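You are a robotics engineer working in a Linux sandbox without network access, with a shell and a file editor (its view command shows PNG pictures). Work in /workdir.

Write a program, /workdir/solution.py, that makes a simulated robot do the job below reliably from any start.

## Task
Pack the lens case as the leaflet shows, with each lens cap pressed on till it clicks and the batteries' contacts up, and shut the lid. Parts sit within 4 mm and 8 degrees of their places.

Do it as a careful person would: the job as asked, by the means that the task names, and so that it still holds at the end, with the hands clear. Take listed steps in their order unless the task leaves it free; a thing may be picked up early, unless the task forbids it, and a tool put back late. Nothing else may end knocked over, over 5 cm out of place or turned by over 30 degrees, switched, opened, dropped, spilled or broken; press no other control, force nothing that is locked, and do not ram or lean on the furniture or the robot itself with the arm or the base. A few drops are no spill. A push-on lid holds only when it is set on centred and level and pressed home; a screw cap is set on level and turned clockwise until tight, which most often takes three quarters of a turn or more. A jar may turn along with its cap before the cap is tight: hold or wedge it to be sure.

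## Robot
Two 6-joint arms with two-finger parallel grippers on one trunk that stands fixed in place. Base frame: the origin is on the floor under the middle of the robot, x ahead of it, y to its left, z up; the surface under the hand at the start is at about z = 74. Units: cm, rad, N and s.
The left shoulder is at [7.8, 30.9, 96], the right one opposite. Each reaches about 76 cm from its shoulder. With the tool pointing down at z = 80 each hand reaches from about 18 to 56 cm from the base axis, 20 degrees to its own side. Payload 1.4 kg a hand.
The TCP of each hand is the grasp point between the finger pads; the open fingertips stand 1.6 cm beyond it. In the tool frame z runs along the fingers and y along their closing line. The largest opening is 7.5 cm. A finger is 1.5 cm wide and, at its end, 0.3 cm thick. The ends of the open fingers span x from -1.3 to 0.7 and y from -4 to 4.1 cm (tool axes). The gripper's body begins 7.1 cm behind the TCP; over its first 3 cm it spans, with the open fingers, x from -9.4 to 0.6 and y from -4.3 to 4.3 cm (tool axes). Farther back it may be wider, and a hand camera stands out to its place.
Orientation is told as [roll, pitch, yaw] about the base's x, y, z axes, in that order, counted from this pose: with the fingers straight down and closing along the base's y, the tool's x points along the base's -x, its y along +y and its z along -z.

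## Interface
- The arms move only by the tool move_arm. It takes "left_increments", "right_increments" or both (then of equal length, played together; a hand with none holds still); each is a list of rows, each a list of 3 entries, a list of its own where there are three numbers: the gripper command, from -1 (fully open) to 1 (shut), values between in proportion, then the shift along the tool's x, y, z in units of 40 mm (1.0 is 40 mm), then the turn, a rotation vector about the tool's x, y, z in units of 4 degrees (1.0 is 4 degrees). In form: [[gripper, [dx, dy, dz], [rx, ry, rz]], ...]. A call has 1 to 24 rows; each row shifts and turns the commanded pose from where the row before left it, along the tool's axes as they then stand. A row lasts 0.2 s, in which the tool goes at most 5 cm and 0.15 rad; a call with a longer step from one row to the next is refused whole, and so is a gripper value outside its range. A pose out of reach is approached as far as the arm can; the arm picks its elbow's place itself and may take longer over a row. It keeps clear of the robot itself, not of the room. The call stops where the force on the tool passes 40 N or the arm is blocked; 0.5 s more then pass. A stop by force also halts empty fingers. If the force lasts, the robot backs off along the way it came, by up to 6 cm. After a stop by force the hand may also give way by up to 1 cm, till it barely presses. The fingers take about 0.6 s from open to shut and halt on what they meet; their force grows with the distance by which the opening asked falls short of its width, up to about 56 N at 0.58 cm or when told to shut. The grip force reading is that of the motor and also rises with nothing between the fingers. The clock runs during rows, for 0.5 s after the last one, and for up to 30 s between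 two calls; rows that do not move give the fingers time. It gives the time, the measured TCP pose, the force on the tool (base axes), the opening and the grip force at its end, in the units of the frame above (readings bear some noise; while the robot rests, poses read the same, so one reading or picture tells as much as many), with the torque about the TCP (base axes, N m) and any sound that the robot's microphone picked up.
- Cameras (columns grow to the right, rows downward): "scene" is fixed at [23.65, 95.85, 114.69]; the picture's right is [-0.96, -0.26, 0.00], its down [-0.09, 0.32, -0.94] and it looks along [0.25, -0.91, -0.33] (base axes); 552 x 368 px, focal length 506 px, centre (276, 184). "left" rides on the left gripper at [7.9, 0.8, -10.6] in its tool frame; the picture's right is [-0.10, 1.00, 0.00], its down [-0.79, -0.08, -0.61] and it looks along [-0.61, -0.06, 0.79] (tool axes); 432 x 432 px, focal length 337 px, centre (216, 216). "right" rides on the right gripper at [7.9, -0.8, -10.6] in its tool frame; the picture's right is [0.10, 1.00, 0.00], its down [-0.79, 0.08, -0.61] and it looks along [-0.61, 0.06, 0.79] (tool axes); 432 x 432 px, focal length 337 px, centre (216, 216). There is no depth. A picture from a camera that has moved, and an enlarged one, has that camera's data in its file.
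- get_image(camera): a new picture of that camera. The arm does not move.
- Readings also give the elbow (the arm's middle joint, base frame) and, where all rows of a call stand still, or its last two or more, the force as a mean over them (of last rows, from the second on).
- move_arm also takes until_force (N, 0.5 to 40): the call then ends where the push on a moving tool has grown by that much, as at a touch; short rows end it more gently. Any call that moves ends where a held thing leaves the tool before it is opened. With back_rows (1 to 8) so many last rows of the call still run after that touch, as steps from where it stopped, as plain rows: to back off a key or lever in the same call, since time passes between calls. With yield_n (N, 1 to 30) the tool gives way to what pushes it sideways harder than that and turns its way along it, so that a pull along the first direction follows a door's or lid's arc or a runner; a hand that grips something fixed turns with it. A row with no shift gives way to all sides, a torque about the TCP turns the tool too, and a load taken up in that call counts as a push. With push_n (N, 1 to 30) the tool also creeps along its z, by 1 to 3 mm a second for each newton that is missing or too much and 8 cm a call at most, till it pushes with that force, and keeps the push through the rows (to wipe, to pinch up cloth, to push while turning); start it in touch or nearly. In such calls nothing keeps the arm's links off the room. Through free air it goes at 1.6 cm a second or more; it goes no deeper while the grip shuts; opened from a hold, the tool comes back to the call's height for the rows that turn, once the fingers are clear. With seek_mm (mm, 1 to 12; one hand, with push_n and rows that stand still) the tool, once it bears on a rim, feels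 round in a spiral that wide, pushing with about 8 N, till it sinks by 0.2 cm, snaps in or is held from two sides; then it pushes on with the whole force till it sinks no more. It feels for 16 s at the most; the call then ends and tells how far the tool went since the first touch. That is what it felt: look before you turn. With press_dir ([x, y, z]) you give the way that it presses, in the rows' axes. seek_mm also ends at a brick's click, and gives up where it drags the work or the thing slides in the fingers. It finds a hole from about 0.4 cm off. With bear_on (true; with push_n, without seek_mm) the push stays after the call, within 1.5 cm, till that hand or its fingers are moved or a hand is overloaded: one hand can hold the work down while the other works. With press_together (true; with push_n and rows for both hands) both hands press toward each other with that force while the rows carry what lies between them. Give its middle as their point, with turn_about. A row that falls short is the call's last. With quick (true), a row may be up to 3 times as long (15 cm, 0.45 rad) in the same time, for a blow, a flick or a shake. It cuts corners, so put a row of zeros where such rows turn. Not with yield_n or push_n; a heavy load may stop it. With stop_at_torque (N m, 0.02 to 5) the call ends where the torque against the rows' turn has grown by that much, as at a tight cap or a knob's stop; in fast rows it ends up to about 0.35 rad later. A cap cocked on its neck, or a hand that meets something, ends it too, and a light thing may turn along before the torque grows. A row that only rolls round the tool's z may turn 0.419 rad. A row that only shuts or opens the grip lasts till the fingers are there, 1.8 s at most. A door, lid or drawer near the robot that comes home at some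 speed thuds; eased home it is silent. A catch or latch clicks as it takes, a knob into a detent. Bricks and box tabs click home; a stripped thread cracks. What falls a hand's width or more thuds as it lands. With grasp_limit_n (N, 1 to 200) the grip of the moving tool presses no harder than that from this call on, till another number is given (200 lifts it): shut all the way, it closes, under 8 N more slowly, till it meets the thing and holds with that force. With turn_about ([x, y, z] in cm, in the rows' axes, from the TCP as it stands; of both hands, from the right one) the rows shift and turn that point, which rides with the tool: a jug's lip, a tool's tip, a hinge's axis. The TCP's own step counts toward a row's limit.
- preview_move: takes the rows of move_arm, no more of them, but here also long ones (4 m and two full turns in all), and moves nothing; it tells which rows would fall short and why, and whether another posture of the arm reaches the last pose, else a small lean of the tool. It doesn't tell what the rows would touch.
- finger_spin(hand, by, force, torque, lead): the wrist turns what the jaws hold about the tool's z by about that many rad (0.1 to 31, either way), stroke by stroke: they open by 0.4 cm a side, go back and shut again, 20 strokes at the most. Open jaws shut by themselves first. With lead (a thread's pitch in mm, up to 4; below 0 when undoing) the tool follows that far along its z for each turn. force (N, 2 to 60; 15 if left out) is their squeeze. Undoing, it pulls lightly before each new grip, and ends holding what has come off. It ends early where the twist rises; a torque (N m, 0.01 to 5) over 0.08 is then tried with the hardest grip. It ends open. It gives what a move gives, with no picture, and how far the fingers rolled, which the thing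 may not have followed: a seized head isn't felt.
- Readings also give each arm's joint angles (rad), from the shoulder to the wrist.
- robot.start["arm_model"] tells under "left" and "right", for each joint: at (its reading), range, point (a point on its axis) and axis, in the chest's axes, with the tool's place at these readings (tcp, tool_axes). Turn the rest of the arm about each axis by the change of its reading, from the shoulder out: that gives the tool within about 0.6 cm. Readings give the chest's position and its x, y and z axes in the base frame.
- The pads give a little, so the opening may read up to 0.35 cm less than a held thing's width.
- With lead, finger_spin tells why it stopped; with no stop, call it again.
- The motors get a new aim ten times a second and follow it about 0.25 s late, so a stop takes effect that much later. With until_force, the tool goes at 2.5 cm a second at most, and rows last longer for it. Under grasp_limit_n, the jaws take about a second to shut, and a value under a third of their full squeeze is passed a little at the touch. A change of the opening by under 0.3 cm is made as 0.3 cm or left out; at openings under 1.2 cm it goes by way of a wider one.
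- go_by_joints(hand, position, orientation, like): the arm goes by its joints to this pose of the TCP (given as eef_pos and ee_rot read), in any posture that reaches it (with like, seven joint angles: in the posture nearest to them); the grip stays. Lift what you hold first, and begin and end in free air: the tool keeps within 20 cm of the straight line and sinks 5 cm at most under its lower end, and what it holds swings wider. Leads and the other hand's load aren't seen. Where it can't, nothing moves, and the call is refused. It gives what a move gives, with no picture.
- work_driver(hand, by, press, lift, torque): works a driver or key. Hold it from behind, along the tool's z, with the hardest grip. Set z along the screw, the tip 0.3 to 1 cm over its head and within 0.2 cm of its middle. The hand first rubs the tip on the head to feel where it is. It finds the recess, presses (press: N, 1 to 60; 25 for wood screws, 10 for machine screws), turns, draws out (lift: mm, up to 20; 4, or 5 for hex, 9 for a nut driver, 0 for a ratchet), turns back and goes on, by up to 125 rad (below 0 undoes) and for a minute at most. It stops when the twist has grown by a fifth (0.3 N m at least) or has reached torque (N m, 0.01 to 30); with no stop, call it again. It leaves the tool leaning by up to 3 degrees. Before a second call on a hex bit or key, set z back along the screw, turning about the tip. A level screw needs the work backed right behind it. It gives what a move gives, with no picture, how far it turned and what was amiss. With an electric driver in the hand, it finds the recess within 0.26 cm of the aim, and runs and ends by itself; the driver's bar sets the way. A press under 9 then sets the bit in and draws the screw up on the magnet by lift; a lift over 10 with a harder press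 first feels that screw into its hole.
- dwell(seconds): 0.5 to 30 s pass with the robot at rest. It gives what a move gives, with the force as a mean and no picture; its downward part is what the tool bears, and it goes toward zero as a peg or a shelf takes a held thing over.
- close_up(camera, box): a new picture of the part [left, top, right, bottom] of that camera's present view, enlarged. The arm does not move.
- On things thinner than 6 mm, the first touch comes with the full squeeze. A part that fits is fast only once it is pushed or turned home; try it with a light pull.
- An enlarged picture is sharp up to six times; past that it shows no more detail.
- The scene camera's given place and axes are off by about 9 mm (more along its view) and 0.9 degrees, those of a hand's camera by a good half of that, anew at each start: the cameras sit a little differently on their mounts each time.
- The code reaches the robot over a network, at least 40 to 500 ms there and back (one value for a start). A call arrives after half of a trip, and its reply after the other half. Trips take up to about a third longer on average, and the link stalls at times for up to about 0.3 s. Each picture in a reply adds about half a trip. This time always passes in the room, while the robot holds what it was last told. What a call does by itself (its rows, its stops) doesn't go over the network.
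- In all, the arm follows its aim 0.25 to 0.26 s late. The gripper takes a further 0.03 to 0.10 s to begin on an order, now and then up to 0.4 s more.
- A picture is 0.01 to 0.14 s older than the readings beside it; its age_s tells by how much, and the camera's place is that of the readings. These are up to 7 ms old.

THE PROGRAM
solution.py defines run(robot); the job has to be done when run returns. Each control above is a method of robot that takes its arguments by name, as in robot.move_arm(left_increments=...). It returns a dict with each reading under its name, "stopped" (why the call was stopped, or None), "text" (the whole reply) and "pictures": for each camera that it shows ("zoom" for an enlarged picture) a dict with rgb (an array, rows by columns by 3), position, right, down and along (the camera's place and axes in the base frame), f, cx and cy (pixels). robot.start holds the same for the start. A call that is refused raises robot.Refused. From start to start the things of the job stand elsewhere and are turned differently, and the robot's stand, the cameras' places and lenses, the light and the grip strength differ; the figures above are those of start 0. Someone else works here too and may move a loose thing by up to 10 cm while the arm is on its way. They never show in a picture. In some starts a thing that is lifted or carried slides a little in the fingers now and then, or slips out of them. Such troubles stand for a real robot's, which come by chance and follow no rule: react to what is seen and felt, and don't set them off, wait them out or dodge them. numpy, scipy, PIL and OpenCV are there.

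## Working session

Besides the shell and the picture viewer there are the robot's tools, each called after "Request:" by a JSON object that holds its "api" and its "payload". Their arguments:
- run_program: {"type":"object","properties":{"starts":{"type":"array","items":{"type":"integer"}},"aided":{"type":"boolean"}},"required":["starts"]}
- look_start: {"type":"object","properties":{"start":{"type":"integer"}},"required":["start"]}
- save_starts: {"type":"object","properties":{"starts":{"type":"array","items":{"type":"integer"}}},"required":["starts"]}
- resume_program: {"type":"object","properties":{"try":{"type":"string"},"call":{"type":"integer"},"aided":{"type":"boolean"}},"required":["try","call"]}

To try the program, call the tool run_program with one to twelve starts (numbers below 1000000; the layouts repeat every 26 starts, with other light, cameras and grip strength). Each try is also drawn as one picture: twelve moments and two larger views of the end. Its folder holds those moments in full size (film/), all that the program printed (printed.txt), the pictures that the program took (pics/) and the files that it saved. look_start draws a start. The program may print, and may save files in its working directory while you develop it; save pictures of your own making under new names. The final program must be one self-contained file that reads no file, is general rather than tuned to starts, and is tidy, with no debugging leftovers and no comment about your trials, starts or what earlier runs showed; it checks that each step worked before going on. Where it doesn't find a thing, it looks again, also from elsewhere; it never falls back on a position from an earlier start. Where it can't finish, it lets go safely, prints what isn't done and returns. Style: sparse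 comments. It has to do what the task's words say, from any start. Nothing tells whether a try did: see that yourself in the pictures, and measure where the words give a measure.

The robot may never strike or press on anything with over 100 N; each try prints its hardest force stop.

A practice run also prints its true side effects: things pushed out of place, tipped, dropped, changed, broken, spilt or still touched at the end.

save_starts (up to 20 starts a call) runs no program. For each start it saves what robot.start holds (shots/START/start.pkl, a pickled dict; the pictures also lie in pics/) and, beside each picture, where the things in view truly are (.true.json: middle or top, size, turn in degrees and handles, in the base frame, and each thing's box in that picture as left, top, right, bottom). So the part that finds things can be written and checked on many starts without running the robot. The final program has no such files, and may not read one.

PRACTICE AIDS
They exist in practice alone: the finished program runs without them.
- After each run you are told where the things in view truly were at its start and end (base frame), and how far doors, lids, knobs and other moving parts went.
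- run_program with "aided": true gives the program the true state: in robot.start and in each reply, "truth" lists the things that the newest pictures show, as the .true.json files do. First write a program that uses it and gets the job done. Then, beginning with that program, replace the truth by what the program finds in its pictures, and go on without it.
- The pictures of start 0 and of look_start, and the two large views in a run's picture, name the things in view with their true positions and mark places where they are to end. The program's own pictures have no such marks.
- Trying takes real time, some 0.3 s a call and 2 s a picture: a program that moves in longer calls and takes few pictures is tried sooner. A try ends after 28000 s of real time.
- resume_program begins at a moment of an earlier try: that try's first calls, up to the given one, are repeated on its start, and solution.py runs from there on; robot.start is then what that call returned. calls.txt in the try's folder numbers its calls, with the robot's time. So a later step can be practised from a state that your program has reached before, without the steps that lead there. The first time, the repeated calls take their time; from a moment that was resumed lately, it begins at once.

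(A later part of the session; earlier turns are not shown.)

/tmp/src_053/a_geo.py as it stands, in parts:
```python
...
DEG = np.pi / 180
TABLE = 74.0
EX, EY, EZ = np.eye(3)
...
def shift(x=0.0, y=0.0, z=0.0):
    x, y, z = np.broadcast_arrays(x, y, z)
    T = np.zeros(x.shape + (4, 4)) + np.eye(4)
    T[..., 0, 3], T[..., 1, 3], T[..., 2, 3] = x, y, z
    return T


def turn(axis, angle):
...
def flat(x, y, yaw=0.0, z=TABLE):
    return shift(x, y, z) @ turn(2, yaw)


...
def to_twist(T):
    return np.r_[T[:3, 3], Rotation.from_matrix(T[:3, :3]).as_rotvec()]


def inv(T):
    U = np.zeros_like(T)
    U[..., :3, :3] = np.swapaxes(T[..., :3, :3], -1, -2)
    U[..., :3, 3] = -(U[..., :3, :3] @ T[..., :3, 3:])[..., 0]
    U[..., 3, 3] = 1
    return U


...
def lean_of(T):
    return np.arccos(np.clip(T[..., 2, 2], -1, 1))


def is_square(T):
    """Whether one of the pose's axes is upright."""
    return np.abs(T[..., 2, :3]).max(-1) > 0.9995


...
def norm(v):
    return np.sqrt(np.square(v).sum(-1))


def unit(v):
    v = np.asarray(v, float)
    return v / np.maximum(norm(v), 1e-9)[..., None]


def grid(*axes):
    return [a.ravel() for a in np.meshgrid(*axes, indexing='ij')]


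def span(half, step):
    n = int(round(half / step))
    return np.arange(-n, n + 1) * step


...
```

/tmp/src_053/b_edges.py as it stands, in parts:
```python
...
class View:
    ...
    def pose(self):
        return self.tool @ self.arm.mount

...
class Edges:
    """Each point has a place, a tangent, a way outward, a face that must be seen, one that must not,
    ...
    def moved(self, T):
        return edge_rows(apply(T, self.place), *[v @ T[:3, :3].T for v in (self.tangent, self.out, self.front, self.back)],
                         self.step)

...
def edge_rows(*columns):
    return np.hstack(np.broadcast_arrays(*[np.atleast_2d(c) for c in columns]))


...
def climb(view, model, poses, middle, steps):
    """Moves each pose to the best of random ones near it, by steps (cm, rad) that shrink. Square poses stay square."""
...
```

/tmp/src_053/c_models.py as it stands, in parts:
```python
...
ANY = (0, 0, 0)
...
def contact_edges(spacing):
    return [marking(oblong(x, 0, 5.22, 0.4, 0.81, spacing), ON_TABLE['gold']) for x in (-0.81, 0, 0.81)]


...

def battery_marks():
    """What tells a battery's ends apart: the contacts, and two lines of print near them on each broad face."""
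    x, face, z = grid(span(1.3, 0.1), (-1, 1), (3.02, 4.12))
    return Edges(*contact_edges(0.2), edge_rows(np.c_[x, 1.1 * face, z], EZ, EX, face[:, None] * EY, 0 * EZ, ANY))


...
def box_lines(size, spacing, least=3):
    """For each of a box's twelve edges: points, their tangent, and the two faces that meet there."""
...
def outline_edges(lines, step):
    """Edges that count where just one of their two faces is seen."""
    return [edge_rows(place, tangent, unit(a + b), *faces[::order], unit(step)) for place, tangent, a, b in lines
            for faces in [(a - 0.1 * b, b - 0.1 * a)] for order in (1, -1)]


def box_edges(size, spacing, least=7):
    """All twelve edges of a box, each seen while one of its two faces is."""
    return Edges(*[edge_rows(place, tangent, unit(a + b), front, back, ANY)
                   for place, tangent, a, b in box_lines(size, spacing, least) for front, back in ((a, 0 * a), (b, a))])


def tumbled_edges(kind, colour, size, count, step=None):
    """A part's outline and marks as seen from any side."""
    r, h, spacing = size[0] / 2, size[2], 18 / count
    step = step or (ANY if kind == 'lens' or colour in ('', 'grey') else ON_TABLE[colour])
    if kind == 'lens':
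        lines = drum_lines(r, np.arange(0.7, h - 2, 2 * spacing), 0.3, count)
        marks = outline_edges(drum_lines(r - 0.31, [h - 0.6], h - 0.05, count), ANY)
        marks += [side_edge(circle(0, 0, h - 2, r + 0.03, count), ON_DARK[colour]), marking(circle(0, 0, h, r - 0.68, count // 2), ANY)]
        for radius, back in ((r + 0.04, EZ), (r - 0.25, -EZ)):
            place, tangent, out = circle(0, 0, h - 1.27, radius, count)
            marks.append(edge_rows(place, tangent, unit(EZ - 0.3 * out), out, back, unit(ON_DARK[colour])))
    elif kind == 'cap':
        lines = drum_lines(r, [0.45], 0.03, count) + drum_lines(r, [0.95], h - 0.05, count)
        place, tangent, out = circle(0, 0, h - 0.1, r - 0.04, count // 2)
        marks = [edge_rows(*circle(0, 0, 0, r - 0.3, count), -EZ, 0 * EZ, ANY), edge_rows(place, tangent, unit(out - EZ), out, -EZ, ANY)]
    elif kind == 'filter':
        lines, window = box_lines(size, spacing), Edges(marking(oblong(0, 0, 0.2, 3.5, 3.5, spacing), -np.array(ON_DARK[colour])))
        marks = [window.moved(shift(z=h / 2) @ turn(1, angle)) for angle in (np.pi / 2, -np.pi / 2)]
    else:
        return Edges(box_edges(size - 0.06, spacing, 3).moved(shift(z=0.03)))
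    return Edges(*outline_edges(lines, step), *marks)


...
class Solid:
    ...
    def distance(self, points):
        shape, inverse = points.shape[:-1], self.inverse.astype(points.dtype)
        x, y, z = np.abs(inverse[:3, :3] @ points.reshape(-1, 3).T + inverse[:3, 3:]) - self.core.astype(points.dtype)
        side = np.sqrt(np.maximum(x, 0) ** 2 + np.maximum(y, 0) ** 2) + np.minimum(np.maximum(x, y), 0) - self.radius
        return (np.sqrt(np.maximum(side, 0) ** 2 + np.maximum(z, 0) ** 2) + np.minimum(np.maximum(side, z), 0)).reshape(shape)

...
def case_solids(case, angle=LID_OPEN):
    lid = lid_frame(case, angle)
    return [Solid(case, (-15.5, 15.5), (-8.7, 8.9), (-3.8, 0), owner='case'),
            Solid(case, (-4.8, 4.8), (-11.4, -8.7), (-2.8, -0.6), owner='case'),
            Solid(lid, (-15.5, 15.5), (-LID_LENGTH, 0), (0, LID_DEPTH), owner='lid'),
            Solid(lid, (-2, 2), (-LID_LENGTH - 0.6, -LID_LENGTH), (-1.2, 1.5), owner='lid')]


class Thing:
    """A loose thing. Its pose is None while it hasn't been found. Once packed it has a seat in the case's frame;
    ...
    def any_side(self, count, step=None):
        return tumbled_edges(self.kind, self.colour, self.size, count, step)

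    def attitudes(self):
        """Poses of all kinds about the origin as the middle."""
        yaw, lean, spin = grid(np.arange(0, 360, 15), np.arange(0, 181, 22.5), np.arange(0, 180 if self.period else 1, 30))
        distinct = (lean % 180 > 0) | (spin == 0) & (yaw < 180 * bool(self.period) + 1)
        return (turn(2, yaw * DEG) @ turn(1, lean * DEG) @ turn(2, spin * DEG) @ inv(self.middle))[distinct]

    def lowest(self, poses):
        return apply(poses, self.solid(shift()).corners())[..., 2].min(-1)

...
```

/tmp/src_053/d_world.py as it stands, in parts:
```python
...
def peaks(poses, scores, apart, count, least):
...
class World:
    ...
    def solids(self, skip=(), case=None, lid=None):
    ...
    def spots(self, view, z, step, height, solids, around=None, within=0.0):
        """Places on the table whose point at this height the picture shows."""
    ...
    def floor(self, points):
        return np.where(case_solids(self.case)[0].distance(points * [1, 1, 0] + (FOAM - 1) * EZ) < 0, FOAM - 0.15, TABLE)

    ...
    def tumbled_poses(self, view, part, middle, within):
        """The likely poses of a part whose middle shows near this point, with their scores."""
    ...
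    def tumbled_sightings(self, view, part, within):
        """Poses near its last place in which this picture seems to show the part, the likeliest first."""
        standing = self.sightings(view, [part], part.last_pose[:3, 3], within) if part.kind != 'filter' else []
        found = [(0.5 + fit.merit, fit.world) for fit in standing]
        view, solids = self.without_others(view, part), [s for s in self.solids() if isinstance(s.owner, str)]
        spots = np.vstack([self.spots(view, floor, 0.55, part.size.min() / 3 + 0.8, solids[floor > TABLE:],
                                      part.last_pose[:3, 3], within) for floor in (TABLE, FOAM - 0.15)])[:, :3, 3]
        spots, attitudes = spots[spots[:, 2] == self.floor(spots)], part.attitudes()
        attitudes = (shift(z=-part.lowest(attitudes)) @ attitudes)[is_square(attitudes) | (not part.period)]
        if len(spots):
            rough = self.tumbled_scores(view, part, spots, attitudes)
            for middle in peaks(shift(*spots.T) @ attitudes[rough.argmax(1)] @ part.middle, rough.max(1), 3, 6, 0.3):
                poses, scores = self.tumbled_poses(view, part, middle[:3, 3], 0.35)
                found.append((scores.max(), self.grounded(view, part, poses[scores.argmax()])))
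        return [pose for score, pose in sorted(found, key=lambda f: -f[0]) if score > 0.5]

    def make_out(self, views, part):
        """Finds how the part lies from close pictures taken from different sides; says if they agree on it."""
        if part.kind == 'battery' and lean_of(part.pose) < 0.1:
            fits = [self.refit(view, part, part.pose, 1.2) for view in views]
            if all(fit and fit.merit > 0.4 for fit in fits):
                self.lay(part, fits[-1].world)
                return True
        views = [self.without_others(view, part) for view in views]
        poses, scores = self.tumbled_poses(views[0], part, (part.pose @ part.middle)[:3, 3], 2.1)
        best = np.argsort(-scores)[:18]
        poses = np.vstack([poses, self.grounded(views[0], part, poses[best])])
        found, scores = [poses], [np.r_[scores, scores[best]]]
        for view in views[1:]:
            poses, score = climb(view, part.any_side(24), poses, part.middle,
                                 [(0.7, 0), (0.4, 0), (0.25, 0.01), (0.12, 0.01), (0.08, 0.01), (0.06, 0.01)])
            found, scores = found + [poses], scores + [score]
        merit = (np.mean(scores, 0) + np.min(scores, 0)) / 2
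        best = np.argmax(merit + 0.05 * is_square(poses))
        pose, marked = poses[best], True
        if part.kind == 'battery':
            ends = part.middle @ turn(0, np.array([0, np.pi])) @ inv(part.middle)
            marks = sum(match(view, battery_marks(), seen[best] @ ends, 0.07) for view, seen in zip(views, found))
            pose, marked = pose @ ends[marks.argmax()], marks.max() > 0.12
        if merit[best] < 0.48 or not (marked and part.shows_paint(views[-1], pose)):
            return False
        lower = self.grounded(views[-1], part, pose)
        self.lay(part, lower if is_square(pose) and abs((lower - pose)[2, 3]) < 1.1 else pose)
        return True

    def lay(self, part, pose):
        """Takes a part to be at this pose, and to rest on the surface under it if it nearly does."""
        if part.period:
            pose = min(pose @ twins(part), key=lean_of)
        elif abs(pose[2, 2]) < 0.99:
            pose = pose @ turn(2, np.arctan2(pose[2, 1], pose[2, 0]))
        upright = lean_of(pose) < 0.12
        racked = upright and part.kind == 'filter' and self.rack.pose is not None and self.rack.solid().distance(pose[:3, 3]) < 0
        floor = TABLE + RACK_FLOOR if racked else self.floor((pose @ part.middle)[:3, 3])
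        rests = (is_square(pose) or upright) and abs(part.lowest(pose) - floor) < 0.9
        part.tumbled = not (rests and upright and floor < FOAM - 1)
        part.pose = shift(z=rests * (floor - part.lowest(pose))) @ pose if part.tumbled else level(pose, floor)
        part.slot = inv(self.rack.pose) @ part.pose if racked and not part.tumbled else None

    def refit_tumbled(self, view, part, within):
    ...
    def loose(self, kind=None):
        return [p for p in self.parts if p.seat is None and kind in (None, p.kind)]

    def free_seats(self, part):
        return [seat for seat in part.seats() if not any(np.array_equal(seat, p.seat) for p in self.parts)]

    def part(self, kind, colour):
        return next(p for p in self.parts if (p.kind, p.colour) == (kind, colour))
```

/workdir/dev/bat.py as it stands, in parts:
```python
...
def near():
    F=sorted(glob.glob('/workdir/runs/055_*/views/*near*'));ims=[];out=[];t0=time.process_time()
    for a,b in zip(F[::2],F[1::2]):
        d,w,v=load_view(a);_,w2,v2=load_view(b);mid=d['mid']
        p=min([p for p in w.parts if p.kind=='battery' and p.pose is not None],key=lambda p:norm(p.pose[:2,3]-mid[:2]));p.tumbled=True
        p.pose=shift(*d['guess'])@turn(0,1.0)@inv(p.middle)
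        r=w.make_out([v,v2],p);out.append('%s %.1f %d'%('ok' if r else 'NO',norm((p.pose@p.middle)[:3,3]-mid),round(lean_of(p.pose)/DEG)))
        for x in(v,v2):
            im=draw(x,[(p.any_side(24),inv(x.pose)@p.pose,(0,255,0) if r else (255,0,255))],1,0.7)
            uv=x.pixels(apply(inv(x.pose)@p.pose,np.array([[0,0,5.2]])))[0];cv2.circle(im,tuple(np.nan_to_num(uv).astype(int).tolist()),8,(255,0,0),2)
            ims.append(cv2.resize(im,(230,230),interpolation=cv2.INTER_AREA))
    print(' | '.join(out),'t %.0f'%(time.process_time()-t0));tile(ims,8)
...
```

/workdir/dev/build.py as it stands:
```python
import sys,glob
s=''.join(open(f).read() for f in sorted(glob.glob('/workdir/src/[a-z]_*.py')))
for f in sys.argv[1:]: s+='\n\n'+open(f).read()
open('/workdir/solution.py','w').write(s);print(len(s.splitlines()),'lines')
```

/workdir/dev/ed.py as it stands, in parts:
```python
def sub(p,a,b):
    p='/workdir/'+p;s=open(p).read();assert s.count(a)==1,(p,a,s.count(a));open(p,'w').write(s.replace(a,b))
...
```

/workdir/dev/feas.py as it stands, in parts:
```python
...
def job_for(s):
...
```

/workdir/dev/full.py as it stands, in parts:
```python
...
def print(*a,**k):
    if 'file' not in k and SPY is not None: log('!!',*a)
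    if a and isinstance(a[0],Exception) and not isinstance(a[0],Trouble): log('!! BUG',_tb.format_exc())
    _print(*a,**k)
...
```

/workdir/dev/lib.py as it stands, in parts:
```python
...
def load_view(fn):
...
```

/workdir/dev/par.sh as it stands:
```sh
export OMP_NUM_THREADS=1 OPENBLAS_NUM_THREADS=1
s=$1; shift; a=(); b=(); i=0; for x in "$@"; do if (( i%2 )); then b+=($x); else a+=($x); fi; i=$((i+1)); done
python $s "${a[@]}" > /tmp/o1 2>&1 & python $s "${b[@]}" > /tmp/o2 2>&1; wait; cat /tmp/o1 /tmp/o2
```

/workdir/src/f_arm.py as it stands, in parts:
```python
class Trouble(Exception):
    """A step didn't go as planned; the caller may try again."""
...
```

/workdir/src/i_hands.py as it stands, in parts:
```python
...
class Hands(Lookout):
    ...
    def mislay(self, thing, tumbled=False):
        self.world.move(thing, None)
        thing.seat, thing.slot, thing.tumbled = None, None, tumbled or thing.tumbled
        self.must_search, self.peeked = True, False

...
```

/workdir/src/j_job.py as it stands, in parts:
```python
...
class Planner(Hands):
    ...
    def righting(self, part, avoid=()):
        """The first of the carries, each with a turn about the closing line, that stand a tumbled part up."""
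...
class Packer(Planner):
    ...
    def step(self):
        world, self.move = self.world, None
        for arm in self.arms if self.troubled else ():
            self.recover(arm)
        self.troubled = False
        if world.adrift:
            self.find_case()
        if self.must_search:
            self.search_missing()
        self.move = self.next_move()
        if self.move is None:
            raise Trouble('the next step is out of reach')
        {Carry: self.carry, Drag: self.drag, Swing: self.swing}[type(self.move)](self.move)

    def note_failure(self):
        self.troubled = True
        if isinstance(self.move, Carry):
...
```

```bash
cd /workdir/dev; cat > t.py <<'EOF'
import lib
from lib import *
import bat
kind=sys.argv[1];old=lib.tumbled_edges
def new(k,c,size,count,step=None):
    if k!='battery' or kind=='old': return old(k,c,size,count,step)
    rows=[Edges(*outline_edges(box_lines(size-0.06,18/count),ANY)).moved(shift(z=0.03))]
    if 'g' in kind and count>12: rows+=contact_edges(0.8)
    if 't' in kind and count>12:
        x,face,z=grid(span(1.2,0.4),(-1,1),(3.02,4.12));rows.append(edge_rows(np.c_[x,1.1*face,z],EZ,EX,face[:,None]*EY,0*EZ,ANY))
    return Edges(*rows)
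lib.tumbled_edges=new;print(kind);bat.near()
EOF
bash par.sh t.py o ; python t.py og & python t.py ogt; wait
```

```text
o
ok 0.2 90 | ok 2.1 90 | ok 0.4 90 | ok 0.5 90 | ok 0.5 90 | ok 0.4 90 | ok 1.2 90 | ok 0.4 90 | ok 0.5 90 | NO 0.2 57 | ok 0.2 90 | ok 1.2 90 | ok 0.1 90 | ok 0.1 90 | ok 1.0 90 | ok 1.0 90 | ok 0.2 90 | ok 0.2 90 | ok 0.2 90 | ok 0.3 90 t 72
Traceback (most recent call last):
  File "/workdir/dev/t.py", line 4, in <module>
    kind=sys.argv[1];old=lib.tumbled_edges
         ~~~~~~~~^^^
IndexError: list index out of range
og
ok 0.2 90 | ok 0.8 90 | ok 0.5 90 | ok 0.4 90 | ok 0.4 90 | ok 0.4 90 | ok 0.5 90 | ok 0.4 90 | ok 0.5 90 | NO 0.2 57 | ok 0.2 90 | ok 1.2 90 | ok 0.1 90 | ok 0.1 90 | ok 1.1 90 | ok 1.0 90 | ok 0.1 90 | ok 0.1 90 | ok 0.2 90 | ok 0.3 90 t 199
ogt
ok 0.2 90 | ok 0.4 90 | ok 0.5 90 | ok 0.5 90 | ok 0.4 90 | ok 0.4 90 | ok 0.4 90 | ok 0.4 96 | ok 0.4 90 | NO 0.2 57 | ok 0.2 90 | ok 1.2 90 | ok 0.1 90 | ok 0.1 90 | ok 1.0 90 | ok 1.0 90 | ok 0.1 90 | ok 0.2 90 | ok 0.2 90 | ok 0.2 90 t 203
```

```bash
cd /workdir/dev; cat > t.py <<'EOF'
from ed import *
sub('src/c_models.py','''    else:
        return Edges(box_edges(size - 0.06, spacing, 3).moved(shift(z=0.03)))
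''','''    else:
        lines, marks = box_lines(size - [0.06, 0.06, 0], spacing), [battery_marks(0.8).rows] * (count > 12)
''')
sub('src/c_models.py','''def battery_marks():''','''def battery_marks(spacing):''')
sub('src/c_models.py','''    x, face, z = grid(span(1.3, 0.1), (-1, 1), (3.02, 4.12))
    return Edges(*contact_edges(0.2),''','''    x, face, z = grid(span(1.2, spacing / 2), (-1, 1), (3.02, 4.12))
    return Edges(*contact_edges(spacing),''')
sub('src/d_world.py','battery_marks()','battery_marks(0.2)')
sub('src/c_models.py','def box_edges(size, spacing, least=7):','def box_edges(size, spacing):')
sub('src/c_models.py','box_lines(size, spacing, least) for','box_lines(size, spacing, 7) for')
sub('src/d_world.py','''            for middle in peaks(shift(*spots.T) @ attitudes[rough.argmax(1)] @ part.middle, rough.max(1), 3, 6, 0.3):
                poses, scores = self.tumbled_poses(view, part, middle[:3, 3], 0.35)
''','''            middles, pale = shift(*spots.T) @ attitudes[rough.argmax(1)] @ part.middle, part.kind == 'battery'
            for middle in peaks(middles, rough.max(1), 3 - pale, 6 + 6 * pale, 0.3):
                # With all attitudes to choose from, a battery's plain outline would fit any shadow.
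                poses, scores = climb(view, part.any_side(12), np.array([middle @ inv(part.middle)] * 2), part.middle,
                                      [(0.35, 0.12), (0.28, 0.08), (0.22, 0.05)]) if pale \\
                    else self.tumbled_poses(view, part, middle[:3, 3], 0.35)
''')
EOF
python t.py; bash par.sh bat.py wide near
```

```text
1/12 3/12 4/13 0/12 0/11 0/8 0/6 7/12 0/12 -/12 0/11 0/11 0/12 0/12 6/12 1/12 0/12 0/12 0/12 0/12 0/12 0/12 0/12 0/12 0/11 2/13 5/13 1/13 -/8 1/11 0/11 1/11 1/12 0/12 3/12 9/12 0/12 0/11 0/8 0/12 0/7 0/12 0/11 | first 27 top3 34 of 43 t 110
ok 0.2 90 | ok 0.4 90 | ok 0.5 90 | ok 0.5 90 | NO 1.5 57 | ok 0.4 90 | ok 0.4 90 | NO 0.6 57 | ok 0.4 90 | ok 0.3 90 | ok 0.2 90 | ok 1.2 90 | ok 0.2 90 | ok 0.1 90 | ok 1.0 90 | ok 0.9 90 | ok 0.1 90 | ok 0.1 90 | ok 0.2 90 | ok 0.2 90 t 80
```

View /workdir/view/a.png

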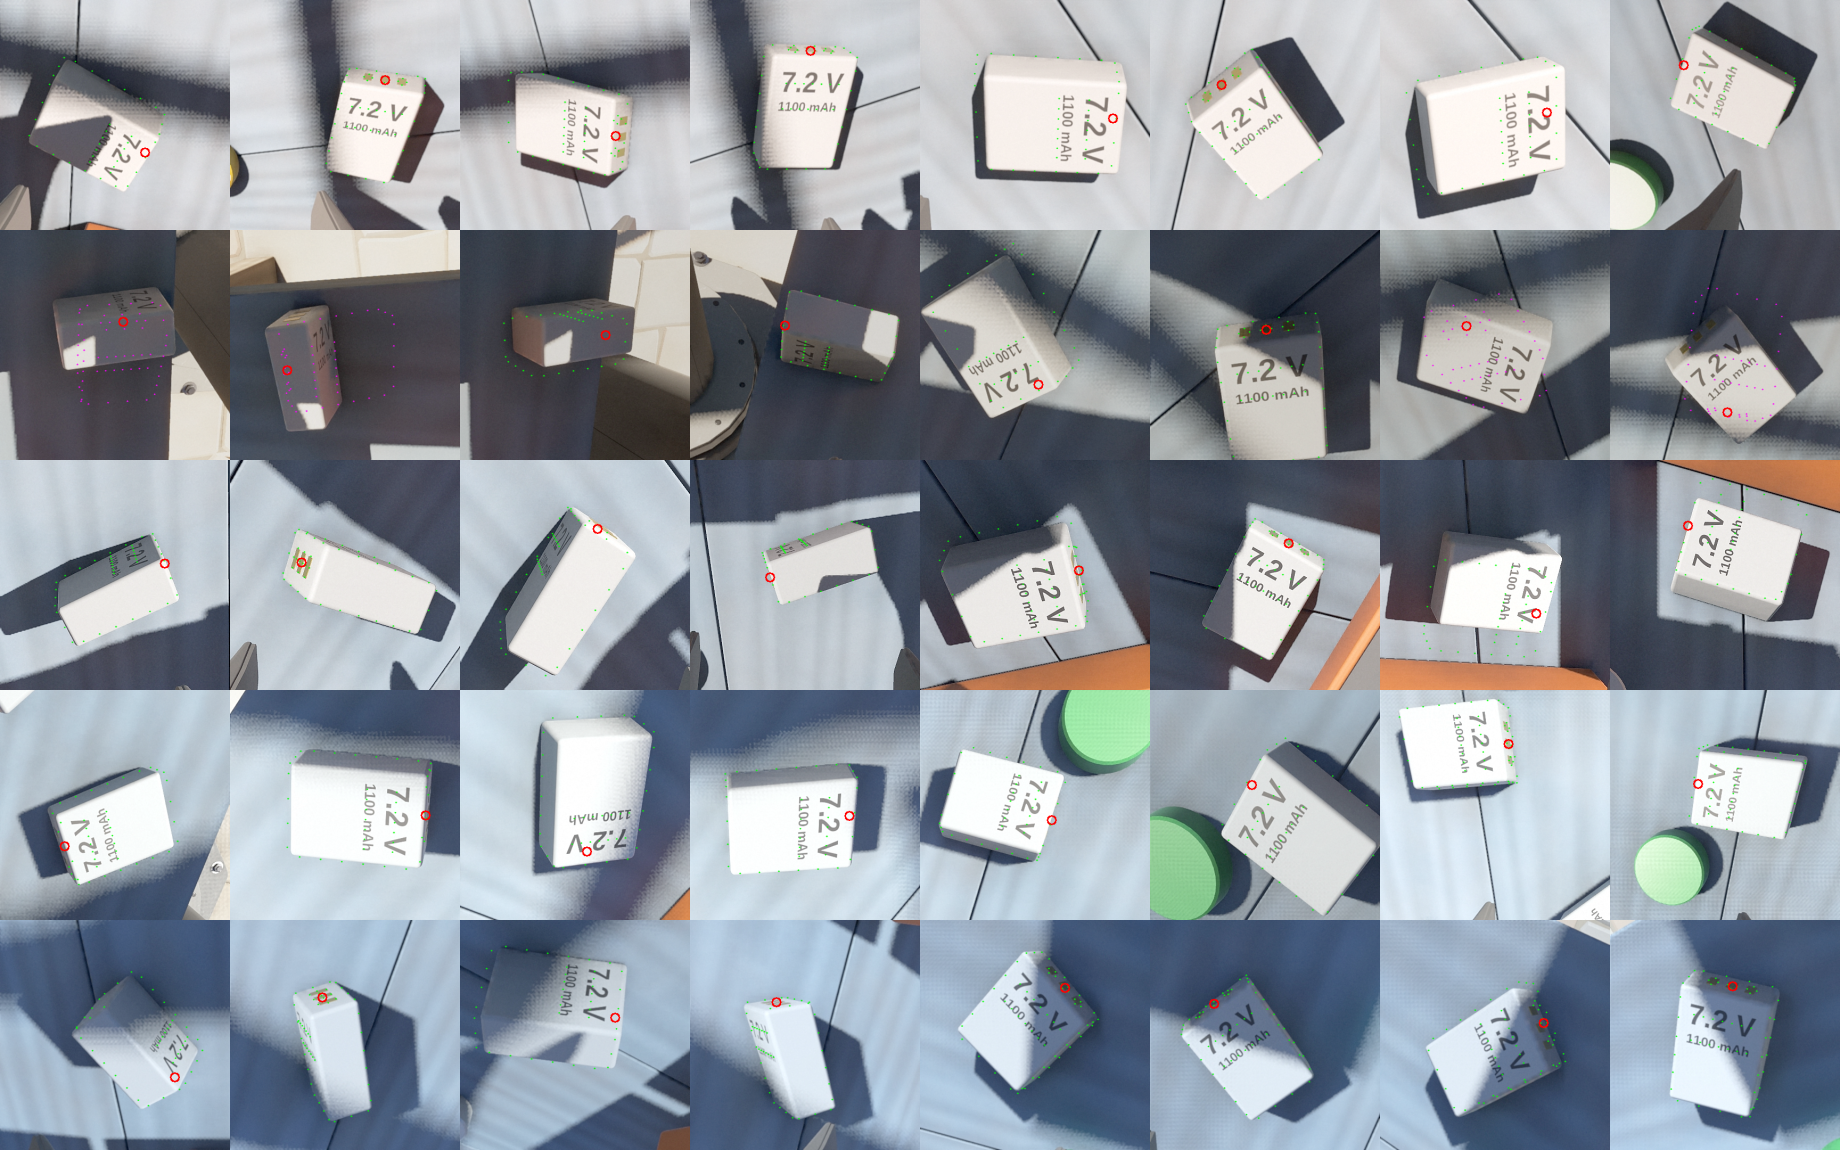

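```bash
cd /workdir/dev; cat > t.py <<'EOF'
from ed import *
sub('src/c_models.py','[battery_marks(0.8).rows] * (count > 12)','contact_edges(spacing) * (count > 12)')
sub('src/c_models.py','''def battery_marks(spacing):''','''def battery_marks():''')
sub('src/c_models.py','''    x, face, z = grid(span(1.2, spacing / 2), (-1, 1), (3.02, 4.12))
    return Edges(*contact_edges(spacing),''','''    x, face, z = grid(span(1.3, 0.1), (-1, 1), (3.02, 4.12))
    return Edges(*contact_edges(0.2),''')
sub('src/d_world.py','battery_marks(0.2)','battery_marks()')
EOF
python t.py; cat > t2.py <<'EOF'
from lib import *
F=sorted(glob.glob('/workdir/runs/055_*/views/*near*'));ims=[];out=[];k=int(sys.argv[1])
for a,b in list(zip(F[::2],F[1::2]))[k::2]:
    d,w,v=load_view(a);_,w2,v2=load_view(b);mid=d['mid']
    p=min([p for p in w.parts if p.kind=='battery' and p.pose is not None],key=lambda p:norm(p.pose[:2,3]-mid[:2]));p.tumbled=True
    p.pose=shift(*d['guess'])@turn(0,1.0)@inv(p.middle)
    r=w.make_out([v,v2],p);s='%s %.1f %d'%('ok' if r else 'NO',norm((p.pose@p.middle)[:3,3]-mid),round(lean_of(p.pose)/DEG));P=p.pose
    if r:
        for x in(v,v2):
            for name in 'ob':
                p.any_side=(lambda c:Thing.any_side(p,c)) if name=='o' else (lambda c:Edges(*[edge_rows(pl,t,unit(a+b),f,bk,ANY) for pl,t,a,b in box_lines(p.size-[.06,.06,0],0.375) for f,bk in((a,0*a),(b,a))],*contact_edges(0.375)))
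                f=w.refit_tumbled(x,p,1.2);s+=' %s'%name+('-' if f is None else '%.2f/%.1f/%.0f'%(f.support,norm((f.world@p.middle-P@p.middle)[:2,3]),norm(to_twist(inv(P)@f.world)[3:])/DEG))
    print(s,flush=True)
EOF
bash par.sh t2.py 0 1
```

```text
ok 0.2 90 o0.98/0.3/1 b0.93/0.2/1 o0.78/0.0/1 b0.95/0.1/1
ok 0.6 90 o1.00/0.4/0 b0.84/0.4/0 o0.99/0.1/1 b0.96/0.1/1
ok 0.4 90 o0.98/0.1/0 b0.81/0.1/0 o0.93/0.0/0 b0.81/0.0/0
ok 0.5 90 o0.93/0.6/1 b0.85/0.5/1 o0.94/0.2/1 b0.90/0.2/1
ok 0.4 90 o0.98/0.2/0 b0.99/0.2/0 o0.93/0.0/0 b0.91/0.0/1
ok 0.2 90 o1.00/0.5/1 b0.90/0.5/1 o0.90/0.1/0 b0.91/0.1/0
ok 0.1 90 o0.78/0.1/1 b0.86/0.2/1 o0.84/0.0/0 b0.93/0.0/0
ok 1.1 90 o0.96/0.1/1 b0.97/0.1/1 o0.94/0.1/1 b0.90/0.1/1
ok 0.1 90 o0.85/0.4/0 b0.73/0.4/0 o1.00/0.1/0 b0.87/0.1/0
ok 0.2 90 o0.83/0.1/0 b0.92/0.1/0 o0.66/0.0/0 b0.64/0.1/0
ok 0.7 90 o1.00/0.6/1 b0.94/0.6/1 o0.96/0.4/0 b0.88/0.4/1
ok 0.5 90 o0.98/0.4/1 b0.84/0.4/1 o0.85/0.0/0 b0.76/0.1/0
ok 0.4 90 o1.00/0.6/1 b0.78/0.6/1 o0.96/0.1/1 b0.82/0.1/1
ok 0.4 90 o0.98/0.5/1 b0.91/0.5/1 o0.89/0.1/0 b0.91/0.1/0
ok 0.3 90 o0.86/0.2/0 b0.97/0.3/0 o0.98/0.0/1 b0.96/0.0/1
ok 1.2 90 o0.96/1.3/0 b0.83/1.3/0 o0.65/0.2/1 b0.78/1.1/0
ok 0.1 90 o0.96/0.1/0 b0.74/0.1/1 o0.96/0.0/0 b0.99/0.0/0
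ok 1.1 90 o0.85/0.1/0 b0.85/0.1/0 o0.98/0.1/0 b0.97/0.1/0
ok 0.1 90 o0.96/0.3/1 b0.88/0.3/0 o1.00/0.1/0 b0.76/0.0/0
ok 0.2 90 o0.86/0.2/1 b0.85/0.2/1 o0.89/0.1/0 b0.93/0.1/0
```

```bash
cd /workdir/dev; cat > t.py <<'EOF'
from ed import *
sub('src/d_world.py','''        merit = (np.mean(scores, 0) + np.min(scores, 0)) / 2
''','''        merit = (np.mean(scores, 0) + np.min(scores, 0)) / 2 * self.can_rest(part, poses)
''')
sub('src/d_world.py','''    def lay(self, part, pose):''','''    def can_rest(self, part, poses):
        """Which poses lie square on the table or the foam, or else have something near to lean on."""
        middles = (poses @ part.middle)[:, :3, 3]
        propped = np.min([s.distance(middles) for s in self.solids((part,))], 0) < norm(part.size) / 2 + 0.5
        return propped | (is_square(poses) | (lean_of(poses) < 0.12)) & (np.abs(part.lowest(poses) - self.floor(middles)) < 1.5)

    def lay(self, part, pose):''')
sub('src/j_job.py','''        if self.move is None:
            raise Trouble('the next step is out of reach')
''','''        if self.move is None:
            for part in world.loose():
                if part.tumbled and part.pose is not None:
                    self.mislay(part)
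            raise Trouble('the next step is out of reach')
''')
EOF
python t.py; cat feas.py | head -30; cat > t2.py <<'EOF'
from feas import *
j=job_for(16);w=j.world;rng=np.random.default_rng(int(sys.argv[1]))
for p in w.parts[:-1]: p.seat=w.free_seats(p)[0];p.slot=None
p=w.parts[-1]
for k in range(12):
    x,y=rng.uniform([24,-50],[67,-22]);yaw=rng.uniform(-np.pi,np.pi);narrow=rng.random()<0.3
    T=flat(x,y,yaw)@turn(0,np.pi/2)@turn(2,np.pi/2*narrow)@inv(p.middle);w.lay(p,shift(z=TABLE-p.lowest(T))@T);t0=time.process_time();out=[]
    for _ in range(5):
        if not p.tumbled: break
        c=j.righting(p,case_solids(w.case))
        if not np.isfinite(c.cost): out.append('INF');break
        out.append('%s %.1f tilt %d>%d lean %d'%(c.arm.name[0],c.cost,np.degrees(np.arccos(-(p.pose@c.grip)[2,2])),np.degrees(np.arccos(-(c.pose@c.grip)[2,2])),lean_of(c.pose)/DEG));w.lay(p,c.pose)
    print('%.0f %.0f yaw %.0f %s'%(x,y,yaw/DEG,'narrow' if narrow else 'broad'),out,'t%.0f'%(time.process_time()-t0),flush=True)
EOF
bash par.sh t2.py 0 1
```

```text
from lib import *
class FakeRobot:
    Refused=KeyboardInterrupt
    start={'stopped':None,'text':'','pictures':{h:{'position':np.zeros(3)} for h in ('left','right')}}
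    for h,y in(('left',42),('right',-42)): start.update({h+'_ee_rot':[0,0,0],h+'_eef_pos':[25,y,102],h+'_gripper_width':7.5,h+'_ft_force':[0,0,0]})
def job_for(s):
    j=Packer(FakeRobot());w=j.world;th=truth_db()[s];w.calibration.put_case(true_case(th),.1);w.case_known=True
    for t in w.parts+[w.rack]:
        c=[x for x in th if x['name']==tname(t)]
        if t.kind=='battery' and t is w.parts[-1]: c=[x for x in c if norm(np.subtract(x['centre'][:2],c[0]['centre'][:2]))>3]
        if c: t.pose=flat(*c[0]['centre'][:2],c[0]['yaw']*DEG,TABLE+RACK_FLOOR*(t.kind=='filter'))
    for t in w.loose('filter'): t.slot=inv(w.rack.pose)@t.pose
    l=[x for x in th if x['name']=='leaflet']
    if l: w.leaflet=flat(*l[0]['centre'][:2],l[0]['yaw']*DEG)@shift(y=-9.4)
    C=np.vstack([x.corners() for x in w.solids(('lid','leaflet'))])[:,:2];w.table=np.array([C.min(0),C.max(0)]);w.table[0,0]=25 if s in(6,8,9,15,17,18,19,21,23,25) else 30 if s in(3,10,20) else 20
    for a in j.arms: a.q=a.park.copy()
    return j
if __name__=='__main__':
  for s in map(int,sys.argv[1:]):
    j=job_for(s);w=j.world;t0=time.process_time();take,place=j.troubles(w.case,[])
    miss=[p.name for p in w.parts if p.pose is None]
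    print(s,'unknown',miss,'| take',[p.name for p in w.parts if p.pose is not None and not take(p)],'| place',[p.name for p in w.parts[:-1] if not place(p)],'| lid',[round(float(plan_lid(a,w,w.case,w.parts)[0]),1) for a in j.arms],'t%.1f'%(time.process_time()-t0),flush=True)
def job_from(fn):
    j=job_for(0);w=j.world;S=pickle.load(open('/workdir/runs/'+fn,'rb'))
    w.calibration.x,w.calibration.P,w.leaflet,w.lid,w.table=S['x'],S['P'],S['leaflet'],S['lid'],S['table']
    for t,(p,k) in zip(w.parts+[w.rack],S['things']): t.pose,t.seat=p,k
    for t,e in zip(w.parts+[w.rack],S.get('extra',[])): t.slot,t.tumbled,t.last_pose=e
    return j
51 -42 yaw -165 narrow ['r 4.7 tilt 50>40 lean 0'] t5
59 -24 yaw 38 broad ['INF'] t5
47 -24 yaw 114 narrow ['r 14.2 tilt 45>45 lean 90', 'l 4.8 tilt 35>55 lean 0'] t10
61 -49 yaw 83 narrow ['r 11.2 tilt 24>24 lean 90', 'r 4.4 tilt 35>55 lean 0'] t10
61 -35 yaw -72 broad ['r 4.5 tilt 50>40 lean 0'] t4
25 -47 yaw 61 broad ['r 4.8 tilt 35>55 lean 0'] t4
50 -39 yaw 179 broad ['r 9.6 tilt 0>0 lean 90', 'r 4.6 tilt 50>40 lean 0'] t9
53 -32 yaw 68 broad ['r 9.5 tilt 4>4 lean 90', 'r 4.4 tilt 35>55 lean 0'] t10
30 -30 yaw 9 broad ['r 4.6 tilt 35>55 lean 0'] t4
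45 -25 yaw 156 broad ['r 11.4 tilt 24>24 lean 90', 'r 4.7 tilt 35>55 lean 0'] t11
49 -41 yaw 34 broad ['r 9.4 tilt 0>0 lean 90', 'r 4.5 tilt 35>55 lean 0'] t9
41 -25 yaw -98 broad ['r 5.5 tilt 40>50 lean 0'] t5
46 -23 yaw -128 broad ['INF'] t5
37 -38 yaw 118 broad ['r 9.3 tilt 0>0 lean 90', 'r 4.5 tilt 35>55 lean 0'] t10
48 -49 yaw 91 broad ['r 9.5 tilt 4>4 lean 90', 'r 4.6 tilt 35>55 lean 0'] t9
38 -28 yaw -71 broad ['r 9.2 tilt 10>10 lean 90', 'r 4.4 tilt 50>40 lean 0'] t10
30 -39 yaw -107 narrow ['r 9.3 tilt 0>0 lean 90', 'r 4.4 tilt 50>40 lean 0'] t9
56 -42 yaw -5 broad ['r 10.3 tilt 4>4 lean 90', 'r 4.7 tilt 50>40 lean 0'] t9
65 -30 yaw 15 narrow ['INF'] t5
31 -23 yaw 6 narrow ['r 4.8 tilt 35>55 lean 0'] t4
51 -28 yaw 41 broad ['r 9.8 tilt 4>4 lean 90', 'r 4.6 tilt 35>55 lean 0'] t10
26 -35 yaw -15 narrow ['r 9.7 tilt 0>0 lean 90', 'r 4.4 tilt 50>40 lean 0'] t9
52 -26 yaw 33 narrow ['INF'] t5
60 -36 yaw 4 broad ['INF'] t5
```

```bash
cd /workdir; wc -l src/*; ls runs | tail -5; cat dev/b.sh; cat dev/drop.py dev/droptest.py
```

```text
   162 src/a_geo.py
   227 src/b_edges.py
   301 src/c_models.py
   447 src/d_world.py
    35 src/e_body.py
   289 src/f_arm.py
   230 src/g_look.py
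   220 src/h_plan.py
   281 src/i_hands.py
   344 src/j_job.py
  2536 total
055_start14
055_start16
055_start19
055_start2
055_start5
# usage: b.sh [state.pkl] [extra appendix...]
cd /workdir; st=$1; [ -n "$st" ] && shift
if [ -n "$st" ] && [ "$st" != - ]; then echo "RESUME='/workdir/runs/$st'" > /tmp/res.py; else echo > /tmp/res.py; fi
python dev/build.py dev/dbg.py dev/full.py /tmp/res.py "$@"
# deliberate drops: DROP(part) -> bool is asked at each travel with a held part
_rng=np.random.default_rng(5)
DROP=lambda part:False
_travel=Arm.travel
def _tr(s,goal):
    if s.held is None or not DROP(s.held): return _travel(s,goal)
    def play(poses,*a,**k):
        del s.play
        poses=list(poses);n=int(_rng.integers(2,len(poses)));held=s.held
        s.play(poses[:n],0);P=s.tool@s.hold;s.held=None;s.grip=1-(s.width+1.0)/3.75
        s.play(poses[n:n+2],2);s.grip=1.0;s.play([],5);s.held=held
        log('DROPPED',held.name,'row',n,'of',len(poses),'at',P[:3,3],'lean',round(lean_of(P)/DEG))
        raise Trouble(f'the {held.name} has slipped out')
    s.play=play
    try: return _travel(s,goal)
    finally: s.__dict__.pop('play',None)
Arm.travel=_tr
# drop parts on the way to the case, then find and right them
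TODO=['filter','battery','filter','battery']
def _pack(s):
    global DROP
    s.survey();w=s.world;used=[]
    def attempt(f):
        try: f()
        except Trouble as t:
            print(t);[s.recover(a) for a in s.arms];s.search_missing()
    for kind in TODO:
        cand=[p for p in w.loose(kind) if p.pose is not None and p not in used]
        p=min(cand,key=lambda p:min(t.min() for t in s.picks(p,p.pose,s.around(p)).values()));used.append(p)
        log('=== DROP',p.name)
        c=s.aside(p,w.case)
        if not np.isfinite(c.cost): log('INF');continue
        DROP=lambda part:True
        s.move=c;_nm(s,c);attempt(lambda:s.carry(c))
        DROP=lambda part:False
        log('=== FOUND',p.pose is not None,_tt(p))
        for _ in range(5):
            if p.pose is None or not p.tumbled: break
            c=s.righting(p)
            if not np.isfinite(c.cost): log('INF');break
            s.move=c;_nm(s,c);attempt(lambda:s.carry(c))
        log('=== RESULT',p.tumbled,_tt(p))
Packer.pack=_pack
```

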